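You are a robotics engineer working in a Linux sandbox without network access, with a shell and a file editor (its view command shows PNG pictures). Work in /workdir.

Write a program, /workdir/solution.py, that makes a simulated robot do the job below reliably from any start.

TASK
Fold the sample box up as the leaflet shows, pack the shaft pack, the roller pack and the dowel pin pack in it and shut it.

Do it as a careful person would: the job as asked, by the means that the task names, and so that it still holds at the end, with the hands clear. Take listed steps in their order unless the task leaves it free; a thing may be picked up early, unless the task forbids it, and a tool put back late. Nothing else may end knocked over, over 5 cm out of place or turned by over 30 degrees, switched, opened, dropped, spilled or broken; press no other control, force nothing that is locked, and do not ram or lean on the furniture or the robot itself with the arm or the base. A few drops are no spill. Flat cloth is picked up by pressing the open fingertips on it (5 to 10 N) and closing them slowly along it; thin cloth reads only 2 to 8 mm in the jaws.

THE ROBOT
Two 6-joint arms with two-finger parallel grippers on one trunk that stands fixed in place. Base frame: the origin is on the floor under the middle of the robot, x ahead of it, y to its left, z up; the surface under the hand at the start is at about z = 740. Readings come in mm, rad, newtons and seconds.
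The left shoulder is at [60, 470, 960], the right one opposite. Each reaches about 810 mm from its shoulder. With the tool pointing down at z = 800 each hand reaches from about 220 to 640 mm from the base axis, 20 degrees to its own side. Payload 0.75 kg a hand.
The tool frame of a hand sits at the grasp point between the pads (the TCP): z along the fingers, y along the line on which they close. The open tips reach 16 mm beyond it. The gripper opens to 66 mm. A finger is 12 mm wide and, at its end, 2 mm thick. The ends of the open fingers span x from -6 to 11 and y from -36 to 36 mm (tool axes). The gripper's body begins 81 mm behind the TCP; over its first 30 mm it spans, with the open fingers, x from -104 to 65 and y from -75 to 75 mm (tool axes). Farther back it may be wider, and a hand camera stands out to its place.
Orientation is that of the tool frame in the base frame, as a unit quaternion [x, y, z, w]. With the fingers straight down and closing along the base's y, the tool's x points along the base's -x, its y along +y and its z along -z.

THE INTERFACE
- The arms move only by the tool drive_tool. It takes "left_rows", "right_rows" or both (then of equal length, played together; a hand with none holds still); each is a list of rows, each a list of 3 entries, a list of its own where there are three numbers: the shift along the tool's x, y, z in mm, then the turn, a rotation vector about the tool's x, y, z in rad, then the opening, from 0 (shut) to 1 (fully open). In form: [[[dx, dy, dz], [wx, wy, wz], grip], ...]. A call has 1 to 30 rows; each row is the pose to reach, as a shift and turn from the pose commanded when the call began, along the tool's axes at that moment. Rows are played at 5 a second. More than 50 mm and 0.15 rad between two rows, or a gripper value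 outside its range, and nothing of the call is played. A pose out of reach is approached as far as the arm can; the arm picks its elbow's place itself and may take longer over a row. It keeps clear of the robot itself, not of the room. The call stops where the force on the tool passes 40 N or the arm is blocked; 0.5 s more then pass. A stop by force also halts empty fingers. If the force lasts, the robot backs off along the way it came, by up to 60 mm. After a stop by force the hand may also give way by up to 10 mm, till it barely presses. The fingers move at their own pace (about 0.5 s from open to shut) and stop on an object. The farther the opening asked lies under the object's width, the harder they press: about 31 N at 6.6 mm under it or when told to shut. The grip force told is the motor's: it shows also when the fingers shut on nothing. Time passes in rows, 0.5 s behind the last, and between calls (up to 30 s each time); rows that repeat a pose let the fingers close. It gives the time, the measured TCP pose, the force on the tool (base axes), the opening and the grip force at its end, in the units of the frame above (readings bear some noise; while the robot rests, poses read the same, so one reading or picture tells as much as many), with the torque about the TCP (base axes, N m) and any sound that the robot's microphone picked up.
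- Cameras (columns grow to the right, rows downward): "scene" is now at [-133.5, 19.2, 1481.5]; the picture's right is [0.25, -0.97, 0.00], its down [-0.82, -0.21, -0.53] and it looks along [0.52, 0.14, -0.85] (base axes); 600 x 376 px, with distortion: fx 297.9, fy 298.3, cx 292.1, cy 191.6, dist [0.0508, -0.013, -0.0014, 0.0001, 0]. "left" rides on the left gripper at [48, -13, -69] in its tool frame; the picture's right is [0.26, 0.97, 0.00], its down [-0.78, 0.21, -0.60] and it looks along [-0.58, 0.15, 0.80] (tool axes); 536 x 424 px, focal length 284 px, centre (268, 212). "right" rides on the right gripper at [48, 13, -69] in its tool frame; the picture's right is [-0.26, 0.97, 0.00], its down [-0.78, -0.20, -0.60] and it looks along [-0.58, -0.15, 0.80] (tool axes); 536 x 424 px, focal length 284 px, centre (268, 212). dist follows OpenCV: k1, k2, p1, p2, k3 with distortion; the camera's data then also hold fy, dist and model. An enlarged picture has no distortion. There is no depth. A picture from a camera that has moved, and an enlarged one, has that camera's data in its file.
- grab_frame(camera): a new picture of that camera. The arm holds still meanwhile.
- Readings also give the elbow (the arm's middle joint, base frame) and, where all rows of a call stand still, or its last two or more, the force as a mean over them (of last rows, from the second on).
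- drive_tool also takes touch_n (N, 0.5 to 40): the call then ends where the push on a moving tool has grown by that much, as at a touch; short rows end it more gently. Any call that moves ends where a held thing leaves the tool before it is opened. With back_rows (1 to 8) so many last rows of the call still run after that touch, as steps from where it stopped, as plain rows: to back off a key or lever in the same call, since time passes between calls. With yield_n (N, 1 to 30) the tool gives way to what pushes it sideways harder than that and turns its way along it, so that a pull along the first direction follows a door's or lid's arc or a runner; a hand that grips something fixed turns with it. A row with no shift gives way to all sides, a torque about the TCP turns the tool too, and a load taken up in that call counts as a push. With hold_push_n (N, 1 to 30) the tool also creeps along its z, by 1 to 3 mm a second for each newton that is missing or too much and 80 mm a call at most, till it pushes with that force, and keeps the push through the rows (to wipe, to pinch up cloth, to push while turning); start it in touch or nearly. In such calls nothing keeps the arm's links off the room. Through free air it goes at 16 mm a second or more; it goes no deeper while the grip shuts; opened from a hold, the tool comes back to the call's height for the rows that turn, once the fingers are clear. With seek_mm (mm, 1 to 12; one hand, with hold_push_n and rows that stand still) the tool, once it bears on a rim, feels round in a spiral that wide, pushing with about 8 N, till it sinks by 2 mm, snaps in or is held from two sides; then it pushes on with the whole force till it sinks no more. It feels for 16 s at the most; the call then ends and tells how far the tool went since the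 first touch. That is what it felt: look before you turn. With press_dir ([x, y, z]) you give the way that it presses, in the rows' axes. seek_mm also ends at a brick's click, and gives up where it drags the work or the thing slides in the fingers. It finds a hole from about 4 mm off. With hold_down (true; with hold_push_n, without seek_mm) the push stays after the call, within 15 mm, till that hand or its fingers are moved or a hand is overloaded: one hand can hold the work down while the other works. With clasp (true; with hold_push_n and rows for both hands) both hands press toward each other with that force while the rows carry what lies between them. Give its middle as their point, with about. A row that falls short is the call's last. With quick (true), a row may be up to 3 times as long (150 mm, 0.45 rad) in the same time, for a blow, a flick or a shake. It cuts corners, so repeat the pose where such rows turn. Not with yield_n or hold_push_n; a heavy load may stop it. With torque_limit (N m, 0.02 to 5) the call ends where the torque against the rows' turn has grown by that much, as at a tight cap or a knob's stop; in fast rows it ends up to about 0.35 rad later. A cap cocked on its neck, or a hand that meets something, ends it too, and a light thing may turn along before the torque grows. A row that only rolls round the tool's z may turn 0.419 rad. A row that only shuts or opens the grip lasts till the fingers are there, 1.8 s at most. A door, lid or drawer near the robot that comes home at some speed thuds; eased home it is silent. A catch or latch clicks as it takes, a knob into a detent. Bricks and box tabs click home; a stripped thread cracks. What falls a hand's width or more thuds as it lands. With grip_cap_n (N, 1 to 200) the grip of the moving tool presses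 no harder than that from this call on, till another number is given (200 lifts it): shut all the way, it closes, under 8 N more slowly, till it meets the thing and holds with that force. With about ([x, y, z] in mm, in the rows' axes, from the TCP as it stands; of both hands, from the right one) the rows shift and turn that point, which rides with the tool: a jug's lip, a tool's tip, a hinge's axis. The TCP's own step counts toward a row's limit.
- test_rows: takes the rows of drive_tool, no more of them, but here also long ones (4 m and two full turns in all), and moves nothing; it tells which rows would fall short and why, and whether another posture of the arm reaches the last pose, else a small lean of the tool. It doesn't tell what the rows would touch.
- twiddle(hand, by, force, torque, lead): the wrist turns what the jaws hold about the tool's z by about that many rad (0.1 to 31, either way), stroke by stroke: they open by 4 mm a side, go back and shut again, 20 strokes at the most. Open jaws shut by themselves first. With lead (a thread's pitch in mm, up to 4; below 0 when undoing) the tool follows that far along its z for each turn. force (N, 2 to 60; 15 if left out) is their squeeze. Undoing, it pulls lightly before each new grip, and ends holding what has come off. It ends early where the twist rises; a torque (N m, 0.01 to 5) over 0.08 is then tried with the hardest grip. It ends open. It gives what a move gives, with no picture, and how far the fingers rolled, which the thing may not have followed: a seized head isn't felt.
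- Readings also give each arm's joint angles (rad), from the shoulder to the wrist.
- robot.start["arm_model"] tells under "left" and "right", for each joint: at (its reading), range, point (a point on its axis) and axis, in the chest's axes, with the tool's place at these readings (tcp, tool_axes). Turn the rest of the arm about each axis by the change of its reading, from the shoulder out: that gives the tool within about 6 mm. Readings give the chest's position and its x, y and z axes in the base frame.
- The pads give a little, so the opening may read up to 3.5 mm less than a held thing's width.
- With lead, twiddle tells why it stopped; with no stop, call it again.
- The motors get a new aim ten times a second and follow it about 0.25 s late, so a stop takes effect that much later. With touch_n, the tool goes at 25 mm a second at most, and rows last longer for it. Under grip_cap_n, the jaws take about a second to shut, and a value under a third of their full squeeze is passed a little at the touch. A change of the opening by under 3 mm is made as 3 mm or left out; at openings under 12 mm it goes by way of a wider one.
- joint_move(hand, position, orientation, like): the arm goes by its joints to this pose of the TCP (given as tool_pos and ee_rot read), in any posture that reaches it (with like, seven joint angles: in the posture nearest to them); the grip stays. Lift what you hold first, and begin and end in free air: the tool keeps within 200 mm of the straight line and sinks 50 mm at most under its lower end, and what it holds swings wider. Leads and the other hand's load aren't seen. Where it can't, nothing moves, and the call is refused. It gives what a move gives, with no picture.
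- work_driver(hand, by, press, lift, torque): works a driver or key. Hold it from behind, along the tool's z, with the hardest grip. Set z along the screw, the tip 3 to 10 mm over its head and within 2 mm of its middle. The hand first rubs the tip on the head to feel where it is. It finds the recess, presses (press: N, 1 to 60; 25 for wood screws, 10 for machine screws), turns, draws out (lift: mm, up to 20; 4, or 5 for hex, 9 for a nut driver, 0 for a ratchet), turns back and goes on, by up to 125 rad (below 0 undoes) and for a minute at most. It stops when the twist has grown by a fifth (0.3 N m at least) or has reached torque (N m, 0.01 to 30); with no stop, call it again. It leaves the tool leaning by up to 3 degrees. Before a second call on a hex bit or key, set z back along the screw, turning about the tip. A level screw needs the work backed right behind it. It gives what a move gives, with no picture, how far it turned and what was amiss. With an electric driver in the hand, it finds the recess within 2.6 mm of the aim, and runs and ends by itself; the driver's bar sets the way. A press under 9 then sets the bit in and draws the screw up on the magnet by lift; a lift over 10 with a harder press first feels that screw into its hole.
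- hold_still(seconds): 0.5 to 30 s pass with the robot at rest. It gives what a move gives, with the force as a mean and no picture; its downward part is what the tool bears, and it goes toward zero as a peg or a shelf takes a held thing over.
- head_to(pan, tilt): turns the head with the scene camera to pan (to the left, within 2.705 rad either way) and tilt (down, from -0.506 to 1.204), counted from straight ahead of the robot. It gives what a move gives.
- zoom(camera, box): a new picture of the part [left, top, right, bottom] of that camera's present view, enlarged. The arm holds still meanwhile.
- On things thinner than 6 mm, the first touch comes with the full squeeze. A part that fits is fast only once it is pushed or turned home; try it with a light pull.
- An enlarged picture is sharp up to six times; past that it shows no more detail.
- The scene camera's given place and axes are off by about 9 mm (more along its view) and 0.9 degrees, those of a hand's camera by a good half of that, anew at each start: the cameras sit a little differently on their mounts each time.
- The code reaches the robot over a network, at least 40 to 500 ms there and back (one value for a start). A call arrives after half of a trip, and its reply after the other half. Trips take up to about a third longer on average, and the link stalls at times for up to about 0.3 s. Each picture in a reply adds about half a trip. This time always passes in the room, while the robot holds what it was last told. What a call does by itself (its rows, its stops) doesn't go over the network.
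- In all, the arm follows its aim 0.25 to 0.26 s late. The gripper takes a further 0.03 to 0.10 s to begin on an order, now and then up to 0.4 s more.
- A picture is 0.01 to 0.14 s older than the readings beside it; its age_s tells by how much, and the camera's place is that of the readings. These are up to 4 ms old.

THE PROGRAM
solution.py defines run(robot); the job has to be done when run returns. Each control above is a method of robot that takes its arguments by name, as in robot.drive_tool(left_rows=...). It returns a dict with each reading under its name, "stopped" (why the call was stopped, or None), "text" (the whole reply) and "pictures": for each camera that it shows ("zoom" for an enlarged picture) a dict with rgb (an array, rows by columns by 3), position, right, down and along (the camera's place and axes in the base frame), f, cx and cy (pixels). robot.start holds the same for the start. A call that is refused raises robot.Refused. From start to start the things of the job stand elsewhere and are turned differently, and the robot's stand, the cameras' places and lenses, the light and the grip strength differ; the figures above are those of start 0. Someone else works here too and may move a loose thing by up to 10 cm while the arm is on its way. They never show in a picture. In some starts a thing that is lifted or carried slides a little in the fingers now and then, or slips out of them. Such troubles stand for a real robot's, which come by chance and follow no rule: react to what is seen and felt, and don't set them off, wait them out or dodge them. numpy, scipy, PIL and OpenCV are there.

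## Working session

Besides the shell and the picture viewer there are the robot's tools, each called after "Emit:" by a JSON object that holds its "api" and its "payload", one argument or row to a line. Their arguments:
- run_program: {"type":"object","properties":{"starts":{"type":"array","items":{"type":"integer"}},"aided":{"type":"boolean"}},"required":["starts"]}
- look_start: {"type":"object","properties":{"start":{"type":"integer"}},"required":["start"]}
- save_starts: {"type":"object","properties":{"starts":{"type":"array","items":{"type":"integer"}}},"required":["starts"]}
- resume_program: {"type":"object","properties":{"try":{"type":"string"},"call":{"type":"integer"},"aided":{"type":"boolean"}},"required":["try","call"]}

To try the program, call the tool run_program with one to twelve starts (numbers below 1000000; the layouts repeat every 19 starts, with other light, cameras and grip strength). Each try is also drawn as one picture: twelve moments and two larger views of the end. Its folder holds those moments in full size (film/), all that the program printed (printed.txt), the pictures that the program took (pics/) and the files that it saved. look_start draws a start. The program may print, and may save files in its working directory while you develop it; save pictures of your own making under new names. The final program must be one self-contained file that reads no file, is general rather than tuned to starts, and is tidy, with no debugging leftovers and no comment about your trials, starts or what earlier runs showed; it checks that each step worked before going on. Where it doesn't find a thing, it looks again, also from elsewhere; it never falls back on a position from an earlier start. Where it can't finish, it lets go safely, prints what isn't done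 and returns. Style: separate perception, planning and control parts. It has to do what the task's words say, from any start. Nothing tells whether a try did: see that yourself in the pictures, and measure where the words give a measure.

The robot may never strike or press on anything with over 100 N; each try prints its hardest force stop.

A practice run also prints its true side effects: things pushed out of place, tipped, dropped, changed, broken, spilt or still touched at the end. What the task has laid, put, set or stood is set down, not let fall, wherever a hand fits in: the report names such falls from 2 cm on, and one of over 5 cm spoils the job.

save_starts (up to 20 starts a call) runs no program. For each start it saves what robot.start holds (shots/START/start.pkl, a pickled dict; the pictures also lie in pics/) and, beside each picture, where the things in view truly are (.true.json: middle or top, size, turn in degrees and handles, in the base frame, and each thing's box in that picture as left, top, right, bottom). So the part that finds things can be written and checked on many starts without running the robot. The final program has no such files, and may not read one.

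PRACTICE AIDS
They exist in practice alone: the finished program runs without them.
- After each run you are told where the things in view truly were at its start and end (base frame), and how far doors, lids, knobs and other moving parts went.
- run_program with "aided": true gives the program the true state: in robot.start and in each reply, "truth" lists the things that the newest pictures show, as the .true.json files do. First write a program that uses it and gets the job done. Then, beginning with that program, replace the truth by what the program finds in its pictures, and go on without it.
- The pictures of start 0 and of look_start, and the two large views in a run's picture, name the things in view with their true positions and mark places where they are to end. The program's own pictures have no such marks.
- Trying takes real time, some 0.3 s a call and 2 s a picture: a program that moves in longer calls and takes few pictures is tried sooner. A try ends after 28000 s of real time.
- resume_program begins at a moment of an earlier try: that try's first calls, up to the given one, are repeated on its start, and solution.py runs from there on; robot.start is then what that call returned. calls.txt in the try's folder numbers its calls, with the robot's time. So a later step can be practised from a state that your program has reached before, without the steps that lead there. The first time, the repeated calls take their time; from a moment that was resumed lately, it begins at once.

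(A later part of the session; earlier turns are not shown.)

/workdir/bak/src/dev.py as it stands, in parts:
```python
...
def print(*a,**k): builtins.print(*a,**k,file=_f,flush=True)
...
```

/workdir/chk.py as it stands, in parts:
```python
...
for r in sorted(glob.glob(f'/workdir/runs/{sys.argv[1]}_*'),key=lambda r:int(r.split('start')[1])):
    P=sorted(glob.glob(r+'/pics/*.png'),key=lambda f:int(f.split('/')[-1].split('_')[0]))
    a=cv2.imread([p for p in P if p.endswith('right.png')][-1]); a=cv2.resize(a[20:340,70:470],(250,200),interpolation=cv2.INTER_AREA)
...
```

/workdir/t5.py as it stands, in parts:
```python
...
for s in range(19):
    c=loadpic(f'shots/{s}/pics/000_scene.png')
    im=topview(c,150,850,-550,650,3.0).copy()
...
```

```bash
cd /workdir && sed -n 1,128p src/job.py; sed -n 258,345p src/job.py; sed -n 280,335p src/hands.py; cat src/main.py
```

```text
class Job:
    """The steps of the leaflet, each checked in a picture and repeated where it didn't work."""

    # Camera poses that show the arms' errors: turn from the arm's own direction, tilt, roll and stretch.
    SURVEY = ((0, 0, 0, 520), (-35, 15, 0, 400), (0, 25, -40, 500), (20, -15, -70, 440), (40, 20, 0, 380),
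              (0, 10, 40, 520), (-8, 22, 85, 420))
    # Where the working hand looks to see a panel: u, v and tilt.
    VIEWS = {"sideR": (90, 20, 10), "sideL": (-90, 20, 10), "earBR": (60, 40, 10), "earBL": (-60, 40, 10), "earFR": (60, -90, 10),
             "earFL": (-60, -90, 10), "inner": (0, -120, 10), "front": (0, -100, 10), "flap": (0, 230, 0),
             "wingR": (70, 150, 0), "wingL": (-70, 150, 0)}
    FLAT, TRAY = ["sideR", "sideL", "back ears", "front ears", "front"], ["back", "wingR", "wingL", "flap", "packs", "lid"]
    TRIES = 5

    def __init__(self, robot):
        self.robot, self.world = robot, World()
        self.control, self.room = Control(robot, self.world), Room(self.world)
        self.eyes, self.hands = Eyes(robot, self.world, self.control), Hands(self.world, self.control, self.room)
        self.unsurveyed = {hand: list(self.SURVEY) for hand in HANDS}
        self.shapes, self.stowed = [], {}

    def steps(self):
        return {"find the things": self.look_round, "put the packs aside": self.park_packs, "raise the sides": self.raise_sides,
                "fold the ears in": self.fold_ears, "lock the front wall": self.fold_front, "raise the back wall": self.raise_back,
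                "fold the wings and the flap": self.fold_lid, "pack the box": self.pack, "shut the lid": self.shut}

    def look(self, name, **doubts):
        """Fits the box in a picture; where it isn't as expected, finds it with the scene camera first."""
        if not self.eyes.see_box(name, **doubts):
            if not self.eyes.find_box(self.shapes):
                raise Stopped("the box isn't in sight")
            self.eyes.see_box(name, **doubts)

    def inspect(self, panel, **doubts):
        self.hands.stand_back(worker(panel), *self.VIEWS[panel])
        self.look(worker(panel), **doubts)

    def seek_box(self, anywhere):
        """Looks for the box with the head straight ahead, then turned to either side."""
        for pan in (0.0, 0.35, -0.35):
            self.control.call(self.robot.head_to, pan=pan, tilt=1.0)
            if self.eyes.find_box(self.shapes, anywhere or pan != 0):
                return
        raise Stopped("the box isn't in sight")

    def seek_packs(self, names):
        """Looks for packs all over the table: with the scene camera, then with each hand's."""
        missing = self.eyes.see_packs(names)
        for hand in HANDS[::-1]:
            if missing:
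                for T in self.room.lookouts(hand):
                    if missing:
                        self.hands.travel(hand, T)
                        cam = self.eyes.picture(hand)
                        missing = [name for name in missing if not self.eyes.note_pack(cam, name)]
                self.hands.rest(hand)
        if missing:
            raise Stopped(f"the {missing[0]} isn't in sight")

    def look_round(self):
        for hand in HANDS:
            self.hands.rest(hand)
        self.seek_box(anywhere=True)
        self.eyes.see_room()
        for hand in HANDS:
            self.survey(hand)
        self.eyes.see_room()
        self.seek_packs(list(PACKS))

    def survey(self, hand):
        """Looks at the blank from all the postures that can be had, to learn where the hand truly is."""
        for view in list(self.unsurveyed[hand]):
            T = self.room.survey_view(hand, *view)
            if self.room.slack(hand, T) >= 0:
                self.hands.travel(hand, T)
                self.look(hand)
                self.unsurveyed[hand].remove(view)
        self.hands.rest(hand)

    def look_at_pack(self, name):
        """Looks at a pack from close by, till it is well in view; where it isn't there, all over the table."""
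        for lengthwise in (1, 1, 0, 0, 1):
            aimed = self.world.packs[name]
            self.hands.travel("right", self.room.pack_view(aimed, lengthwise))
            pack = self.eyes.note_pack(self.eyes.picture("right"), name)
            if pack and pack.seen > 0.5 and gap(pack.pose, aimed.pose)[0] < 30:
                return
            if not pack:
                self.hands.rest("right")
                self.seek_packs([name])
        raise Stopped(f"the {name} isn't in sight")

    def move_pack(self, name, goal, height):
        """Takes a pack from where it was seen last to the goal, or shoves it to where it can be taken, and looks where it has got to."""
        hands, pack, way = self.hands, self.world.packs[name], self.room.transfer(name, goal, height > 10)
        if way is None:
            if self.room_round(name) > -20:
                raise Stopped(f"the {name} lies badly in the box")
            hand, start, end = self.room.shove(name)
            hands.shove(hand, start, end)
            pack.pose = shift(0.7 * (end - start)[:3, 3]) @ pack.pose
        else:
            take, drawn_in, put, opening = way
            hands.approach("right", take, opening, 1.5, hover=38)
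            if self.eyes.still_there(name) and hands.take_pack(take, drawn_in, pack.size[1], height):
                hands.carry_pack(put, height)
                if (height < WALL or self.eyes.see_box("scene")) and hands.lower_pack(put, height):
                    pack.pose = goal
                else:
                    hands.carry_pack(drawn_in, height)
                    hands.lower_pack(drawn_in, height)
                hands.release_pack(pack.size[1] + 8)
        self.look_at_pack(name)

    def park_packs(self):
        seen = None
        for _ in range(16):
            move = self.room.next_to_park()
            if move is None:
                return
            if move[0] == seen:
                self.move_pack(*move, 48)
            else:
                seen = move[0]
                self.look_at_pack(seen)
        raise Stopped("the packs are still in the way")

        self.hands.rest("left")

    def room_round(self, name):
        """How far a pack lies from the nearest wall of the tray; negative where it isn't inside."""
        u, v, _ = apply(inv(self.world.box()), self.world.packs[name].corners()).T
        return min(93.5 - np.abs(u).max(), v.min() + 70, 76 - v.max())

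    def stow(self, name):
        """Lays a pack in its berth. The wings pass close by the shaft's ends, so that is measured against the walls."""
        W = self.world
        for wanted in (8, 8, 6, 4, 3, None):
            self.hands.stand_back("right", 0, -20)
            self.look("right")
            inside = self.room_round(name) > -4
            if inside and name == "shaft pack":
                self.eyes.note_pack(self.eyes.picture("right"), name)
            if self.room_round(name) >= (wanted or 0):
                self.stowed[name] = inv(W.box()) @ W.packs[name].pose
                return
            if wanted:
                if not inside:
                    self.bring("packs")
                    self.bring("lid")
                    self.look_at_pack(name)
                for other, T in self.stowed.items():
                    W.packs[other].pose = W.box() @ T
                self.move_pack(name, berth(W.box(), name), 5 if inside else 76)
        raise Stopped(f"the {name} doesn't get into the box")

    def pack(self):
        self.shapes = LIDS
        for name in PACKS:
            if name not in self.stowed:
                self.stow(name)

    def shut(self):
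        W, hands = self.world, self.hands
        for _ in range(4):
            if W.angle("back") + W.angle("lid") > 175:
                return self.check_front()
            self.bring("lid")
            hands.stand_back("right", 0, -60)
            self.look("right")
            if W.angle("back") + W.angle("lid") > 163:
                hands.press_lid()
            else:
                hands.swing_lid()
                self.look("scene")
                hands.tuck_flap()
                hands.leave_lid()
            for hand in HANDS:
                hands.rest(hand)
            self.look("scene", shapes=LIDS)
        raise Stopped("the lid doesn't stay shut")

    def attempt(self, step):
        """Does a step. After a mishap the hands get clear, look at everything again and take the step up from there."""
        for count in range(self.TRIES):
            try:
                if count:
                    self.start_over()
                return step()
            except (Stopped, self.robot.Refused, ValueError, cv2.error) as trouble:
                if count == self.TRIES - 1:
                    raise Stopped(str(trouble)) from None
                print(f"Trying again, since {trouble}.")

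    def start_over(self):
        self.hands.withdraw()
        if self.world.packs:
            self.seek_box(anywhere=False)
            self.eyes.see_packs(list(PACKS))
        self.wedge("left", path, 12)
        out = shift(fork.direction(75 * X_AXIS)) @ path[3].pose
        self.control.go("left", *slack(path[-2:2:-1]), out, raised(out, 130), step=20)
        self.world.nudge(4, 2)
        self.world.expect(back=(20, 10), lid=(0, 3), flap=(self.world.angle("flap"), 8))

    def take_pack(self, T, drawn_in, width, height):
        """From just over a pack: grips it, slides it to where the arm can lift it and lifts it. Tells whether it is in the hand."""
        C, opening = self.control, self.control.arms["right"].step.width
        with contextlib.suppress(Strained):
            C.go("right", T, step=6, hold=1, wary=True)
        if C.tool("right")[2, 3] < T[2, 3] + 9:
            C.go("right", Step(width=0), hold=5, grip_cap_n=20)
            C.carrying = -6 < C.arms["right"].width - width < 12
        if C.carrying:
            C.go("right", raised(drawn_in, 2), raised(drawn_in, min(height, 15)), raised(drawn_in, height), step=10, hold=1)
        else:
            self.release_pack(opening)
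        return C.carrying

    def carry_pack(self, T, height):
        """Carries the pack at this height to over its place."""
        C = self.control
        C.go("right", *self.room.way_round("right", C.goal("right"), raised(T, height)), step=22, spin=0.09)
        C.settle("right", 1.0, level=True)

    def lower_pack(self, T, height):
        """Lowers the pack from this height till it lies. Where it meets something on the way, lifts it again and tells so."""
        C = self.control
        for level in (42, 10):
            if height > level + 10:
                C.go("right", raised(T, level), step=15, trimmed=level > 10)
                if C.miss("right")[2] > 10:
                    C.go("right", raised(T, height), step=10)
                    return False
        C.settle("right", 1.0, level=True)
        C.go("right", raised(T, -1), step=6, hold=1)
        return True

    def release_pack(self, opening):
        C = self.control
        C.carrying = False
        C.go("right", Step(width=opening), Step(), Step(), raised(C.goal("right"), 100), grip_cap_n=200)

    def shove(self, hand, start, end):
        if hand == "left":
            self.rest("right")
        self.approach(hand, start, 0, 3.0, hover=30)
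        self.control.go(hand, start, end, blend(end, start, 0.2), step=12)
        self.rest(hand)
        self.control.go(hand, Step(width=OPEN))

    def swing_lid(self):
        """The left hand stands the back wall up, leans the lid over the box and stays there."""
        C, section = self.control, Section(self.world.box(), BEHIND)
        path = swing_path(section)


def run(robot):
    job = Job(robot)
    to_do = job.steps()
    try:
        for name, step in list(to_do.items()):
            job.attempt(step)
            del to_do[name]
        print("The box is folded, packed and shut.")
    except Stopped as trouble:
        print(f"Stopped, since {trouble}. Not done: {', '.join(to_do)}.")
        with contextlib.suppress(Stopped):
            job.hands.withdraw()
```

View /workdir/runs/075_start96/film.png

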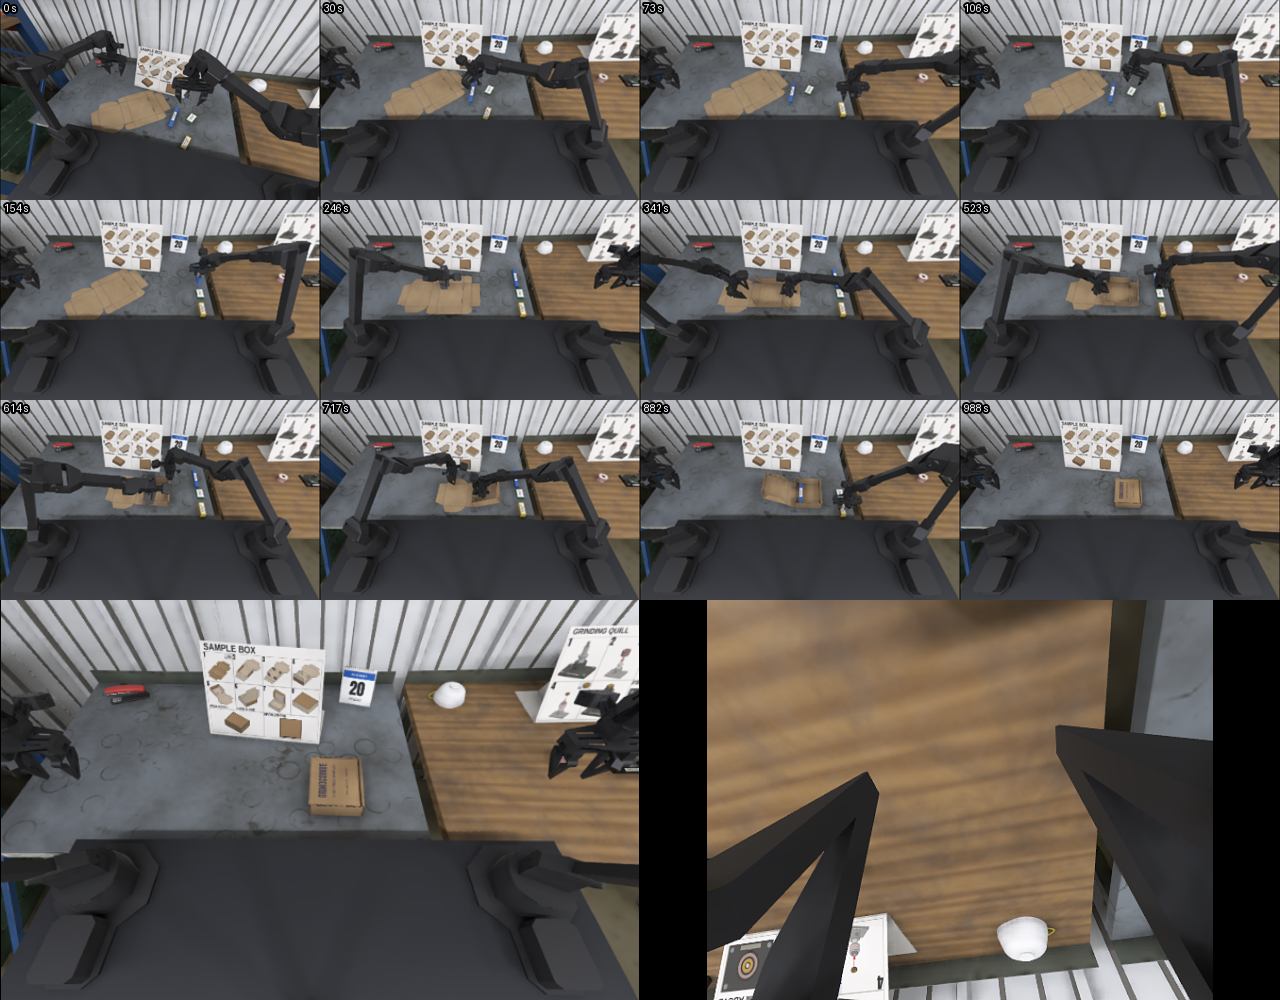

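```bash
cd /workdir && for s in 96 101 102 104 105 119; do echo == $s; grep -n head_to runs/075_start$s/calls.txt | cut -d: -f2; n=$(grep -n head_to runs/075_start$s/calls.txt | tail -1 | cut -d: -f1); sed -n "$((n-14)),$((n+2))p" runs/075_start$s/calls.txt | tr '\n' ';'; echo; done; cat runs/075_start96/pics/040_zoom.json; echo; for s in 93; do grep head_to runs/074_start$s/calls.txt; done; grep head_to runs/071_start83/calls.txt
```

```text
== 96
3 5.7 s head_to
70 100.2 s head_to
56 76.9 s grab_frame;57 78.4 s joint_move;58 79.5 s drive_tool;59 80.7 s drive_tool;60 81.1 s grab_frame;61 83.6 s drive_tool;62 86.3 s drive_tool;63 89.7 s drive_tool;64 91.8 s drive_tool;65 93.4 s drive_tool;66 94.4 s joint_move;67 95.3 s drive_tool;68 97.6 s joint_move;69 98.9 s drive_tool;70 100.2 s head_to;71 100.4 s grab_frame;72 100.9 s zoom;
== 101
3 5.5 s head_to
489 735.9 s head_to
475 715.6 s joint_move;476 716.6 s drive_tool;477 717.5 s drive_tool;478 718.5 s drive_tool;479 718.6 s grab_frame;480 720.9 s drive_tool;481 724.0 s drive_tool;482 726.7 s drive_tool;483 728.7 s drive_tool;484 729.9 s drive_tool;485 730.6 s joint_move;486 731.4 s drive_tool;487 733.2 s joint_move;488 734.9 s drive_tool;489 735.9 s head_to;490 736.0 s grab_frame;491 737.9 s zoom;
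== 102
3 5.4 s head_to
73 92.4 s head_to
59 71.1 s drive_tool;60 72.1 s drive_tool;61 73.1 s drive_tool;62 74.2 s drive_tool;63 74.2 s grab_frame;64 76.6 s drive_tool;65 79.6 s drive_tool;66 82.8 s drive_tool;67 85.0 s drive_tool;68 86.4 s drive_tool;69 87.2 s joint_move;70 88.0 s drive_tool;71 90.1 s joint_move;72 91.3 s drive_tool;73 92.4 s head_to;74 92.5 s grab_frame;75 92.9 s zoom;
== 104
3 5.6 s head_to
71 93.6 s head_to
57 72.9 s joint_move;58 73.9 s drive_tool;59 74.9 s drive_tool;60 75.9 s drive_tool;61 76.0 s grab_frame;62 78.3 s drive_tool;63 81.3 s drive_tool;64 84.1 s drive_tool;65 86.1 s drive_tool;66 87.5 s drive_tool;67 88.3 s joint_move;68 89.2 s drive_tool;69 91.3 s joint_move;70 92.5 s drive_tool;71 93.6 s head_to;72 93.7 s grab_frame;73 94.0 s zoom;
== 105
3 5.4 s head_to
510 784.4 s head_to
496 764.5 s joint_move;497 764.7 s grab_frame;498 766.0 s joint_move;499 767.0 s drive_tool;500 767.1 s grab_frame;501 769.5 s drive_tool;502 772.7 s drive_tool;503 775.1 s drive_tool;504 777.1 s drive_tool;505 778.6 s drive_tool;506 779.4 s joint_move;507 780.3 s drive_tool;508 782.1 s joint_move;509 783.3 s drive_tool;510 784.4 s head_to;511 784.5 s grab_frame;512 786.9 s zoom;
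== 119
3 6.4 s head_to
186 305.0 s head_to
172 278.9 s drive_tool;173 280.3 s drive_tool;174 282.6 s drive_tool;175 284.8 s drive_tool;176 286.2 s drive_tool;177 288.4 s drive_tool;178 290.9 s drive_tool;179 292.7 s drive_tool;180 295.0 s drive_tool;181 296.5 s drive_tool;182 299.3 s joint_move;183 300.3 s drive_tool;184 302.6 s joint_move;185 303.7 s drive_tool;186 305.0 s head_to;187 305.3 s grab_frame;188 307.9 s zoom;
{"position": [-130.5, 0.2, 1482.0], "right": [0.0017, -1.0, 0.0], "down": [-0.8417, -0.0014, -0.5399], "along": [0.5399, 0.0009, -0.8417], "f": 815.4, "cx": 160.1, "cy": 228.1, "age_s": 0.122}
3 5.8 s head_to
519 784.6 s head_to
3 5.9 s head_to
54 67.3 s head_to
```

```bash
cd /workdir && cat > slips.py <<'E'
"""slips.py RUNDIR...: pictures round each restart"""
import sys,glob,cv2,numpy as np,json
rows=[]
for r in sys.argv[1:]:
    P=sorted(glob.glob(r+'/pics/*.png'),key=lambda f:int(f.split('/')[-1].split('_')[0]))
    P=[p for p in P if not p.split('/')[-1].startswith('000')]
    calls=[l.split() for l in open(r+'/calls.txt')]
    shots=[int(c[0]) for c in calls if c[3] in('grab_frame','zoom')]
    print(r,len(P),len(shots))
    h=[int(c[0]) for c in calls if c[3]=='head_to'][-1]
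    k=[i for i,s in enumerate(shots) if s>h][0]
    # drive_tool replies may add pictures: locate by the zooms
    Z=[i for i,p in enumerate(P) if p.endswith('zoom.png')]
    nz=sum(1 for c in calls if c[3]=='zoom' and int(c[0])<h)
    z=Z[nz]
    sel=P[z-2:z+5]
    print([p.split('/')[-1] for p in sel])
    t=[]
    for p in sel:
        if p.endswith('scene.png'): continue
        a=cv2.resize(cv2.imread(p),(316,250),interpolation=cv2.INTER_AREA); cv2.putText(a,r.split('start')[1]+' '+p.split('/')[-1][:-4],(4,20),0,0.6,(0,255,255),2); t.append(a)
    t=(t+[t[0]*0]*5)[:5]
    rows.append(np.hstack(t))
cv2.imwrite('slips.png',np.vstack(rows))
E
python3 slips.py runs/075_start{96,101,102,104,105}
```

```text
runs/075_start96 99 99
['072_right.png', '086_scene.png', '087_zoom.png', '088_zoom.png', '090_right.png', '096_right.png', '113_right.png']
runs/075_start101 101 101
['530_right.png', '542_scene.png', '543_zoom.png', '544_zoom.png', '546_right.png', '548_right.png', '553_right.png']
runs/075_start102 90 90
['075_right.png', '089_scene.png', '090_zoom.png', '091_zoom.png', '093_right.png', '099_right.png', '116_right.png']
runs/075_start104 103 103
['072_right.png', '086_scene.png', '087_zoom.png', '088_zoom.png', '090_right.png', '094_right.png', '109_right.png']
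runs/075_start105 96 96
['553_right.png', '564_scene.png', '565_zoom.png', '566_zoom.png', '568_right.png', '570_right.png', '575_right.png']
```

View /workdir/slips.png

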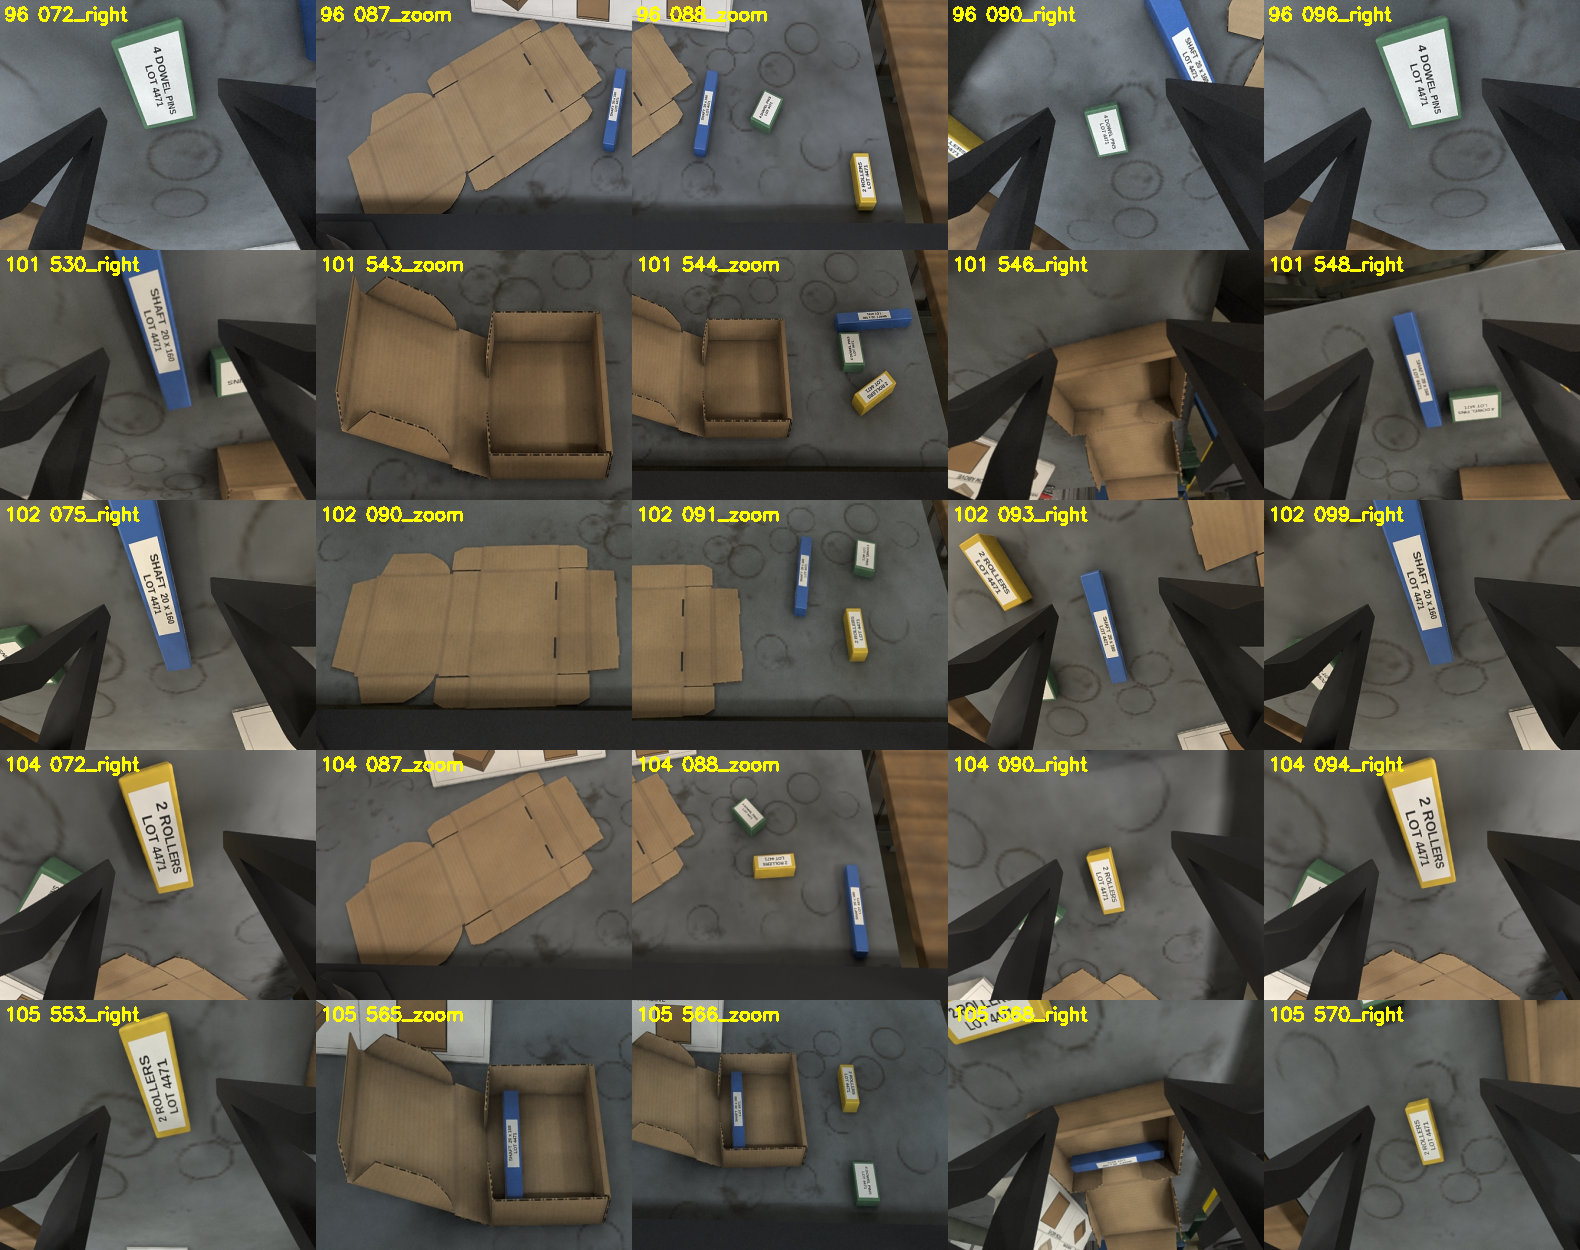

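```bash
cd /workdir && cmp solution.py runs/075_start96/solution.py && cmp solution.py runs/074_start84/solution.py && echo "same file as tried"; grep -n "^import\|^from" solution.py; echo ---; grep -n -i "truth\|open(\|pickle\|imwrite\|imread\|debug\|trial\|TODO\|np.load\|np.save\|time.sleep\|earlier run" solution.py; echo --- prints; grep -n "print(" solution.py; echo --- comments; grep -n "#" solution.py | cut -c1-190; python3 -m pyflakes solution.py 2>&1 | head; sed -n 1,25p solution.py; for s in 84 85 86 87 88 89 90 91 92 93 94 95; do echo -n "$s: "; tr '\n' '|' < runs/074_start$s/printed.txt | cut -c1-200; echo; done
```

```text
same file as tried
10:import contextlib
11:import itertools
12:import math
13:import re
14:import numpy as np
15:import cv2
16:from scipy.optimize import minimize
17:from scipy.spatial.transform import Rotation
---
--- prints
1262:def footprint(pack, spare=0):
1465:            taken = [footprint(pack) for name, pack in lying.items() if name != names[0]]
1467:                if not any(cv2.rotatedRectangleIntersection(footprint(spot, 16), other)[0] for other in taken):
2378:                print(f"Trying again, since {trouble}.")
2394:        print("The box is folded, packed and shut.")
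2396:        print(f"Stopped, since {trouble}. Not done: {', '.join(to_do)}.")
--- comments
20:# ======================================================================================================================
21:# BASICS
22:# ======================================================================================================================
24:# ---- Poses ----
122:# ---- The arms and hands ----
194:# ---- The blank ----
248:# Shapes in which the front and the lid may come to rest; the last ones are locked and shut.
307:# ======================================================================================================================
308:# PERCEPTION
309:# ======================================================================================================================
311:# ---- Following the box ----
644:# ---- Finding things on the table ----
803:# ---- Taking pictures ----
915:# ======================================================================================================================
916:# PLANNING
917:# ======================================================================================================================
919:# ---- Paths of the hands ----
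997:# How each panel is lifted and pushed over: the fork's place along the crease, its azimuth and its tilt.
1190:# Tool poses in the box frame.
1197:# Where the packs go: u, v and turn in the box frame.
1235:# ---- Places for the hands, the box and the packs ----
1480:# ======================================================================================================================
1481:# CONTROL
1482:# ======================================================================================================================
1484:# ---- Driving the arms ----
1681:# ---- Skills ----
1684:# Seating the front wall: the push on its top (N), then the opening of the hand that pinches it (mm).
2056:# ---- The job ----
2061:    # Camera poses that show the arms' errors: turn from the arm's own direction, tilt, roll and stretch.
2064:    # Where the working hand looks to see a panel: u, v and tilt.
python3.13: No module named pyflakes
"""Folds the sample box up as its leaflet shows, packs the three packs in it and shuts it.

Basics:      poses, the arms' kinematics and the shape of the blank.
Perception:  fits the box and the packs to the pictures and learns the arms' and cameras' errors on the way.
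Planning:    the hands' paths for each fold, and where the box and the packs have to lie for them.
Control:     drives the arms along those paths, does the steps in their order and checks each one.

Lengths are in mm, forces in N, joint angles in rad and other angles in degrees.
"""
import contextlib
import itertools
import math
import re
import numpy as np
import cv2
from scipy.optimize import minimize
from scipy.spatial.transform import Rotation


# ======================================================================================================================
# BASICS
# ======================================================================================================================

# ---- Poses ----

84: The box is folded, packed and shut.|

85: The box is folded, packed and shut.|

86: The box is folded, packed and shut.|

87: The box is folded, packed and shut.|

88: The box is folded, packed and shut.|

89: The box is folded, packed and shut.|

90: The box is folded, packed and shut.|

91: The box is folded, packed and shut.|

92: The box is folded, packed and shut.|

93: Trying again, since stopped in row 7 (right hand): the held thing left the tool; the commanded pose is now the measured one.|The box is folded, packed and shut.|

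94: The box is folded, packed and shut.|

95: Trying again, since stopped in row 7 (left hand): the force on the tool passed its limit at 45 N (the readings are from after the stop); the commanded pose is now the measured one.|The box is folded, 
```

```bash
cd /workdir; python3 -c "import ast;ast.parse(open('solution.py').read());print('ok')"
```

```text
ok
```

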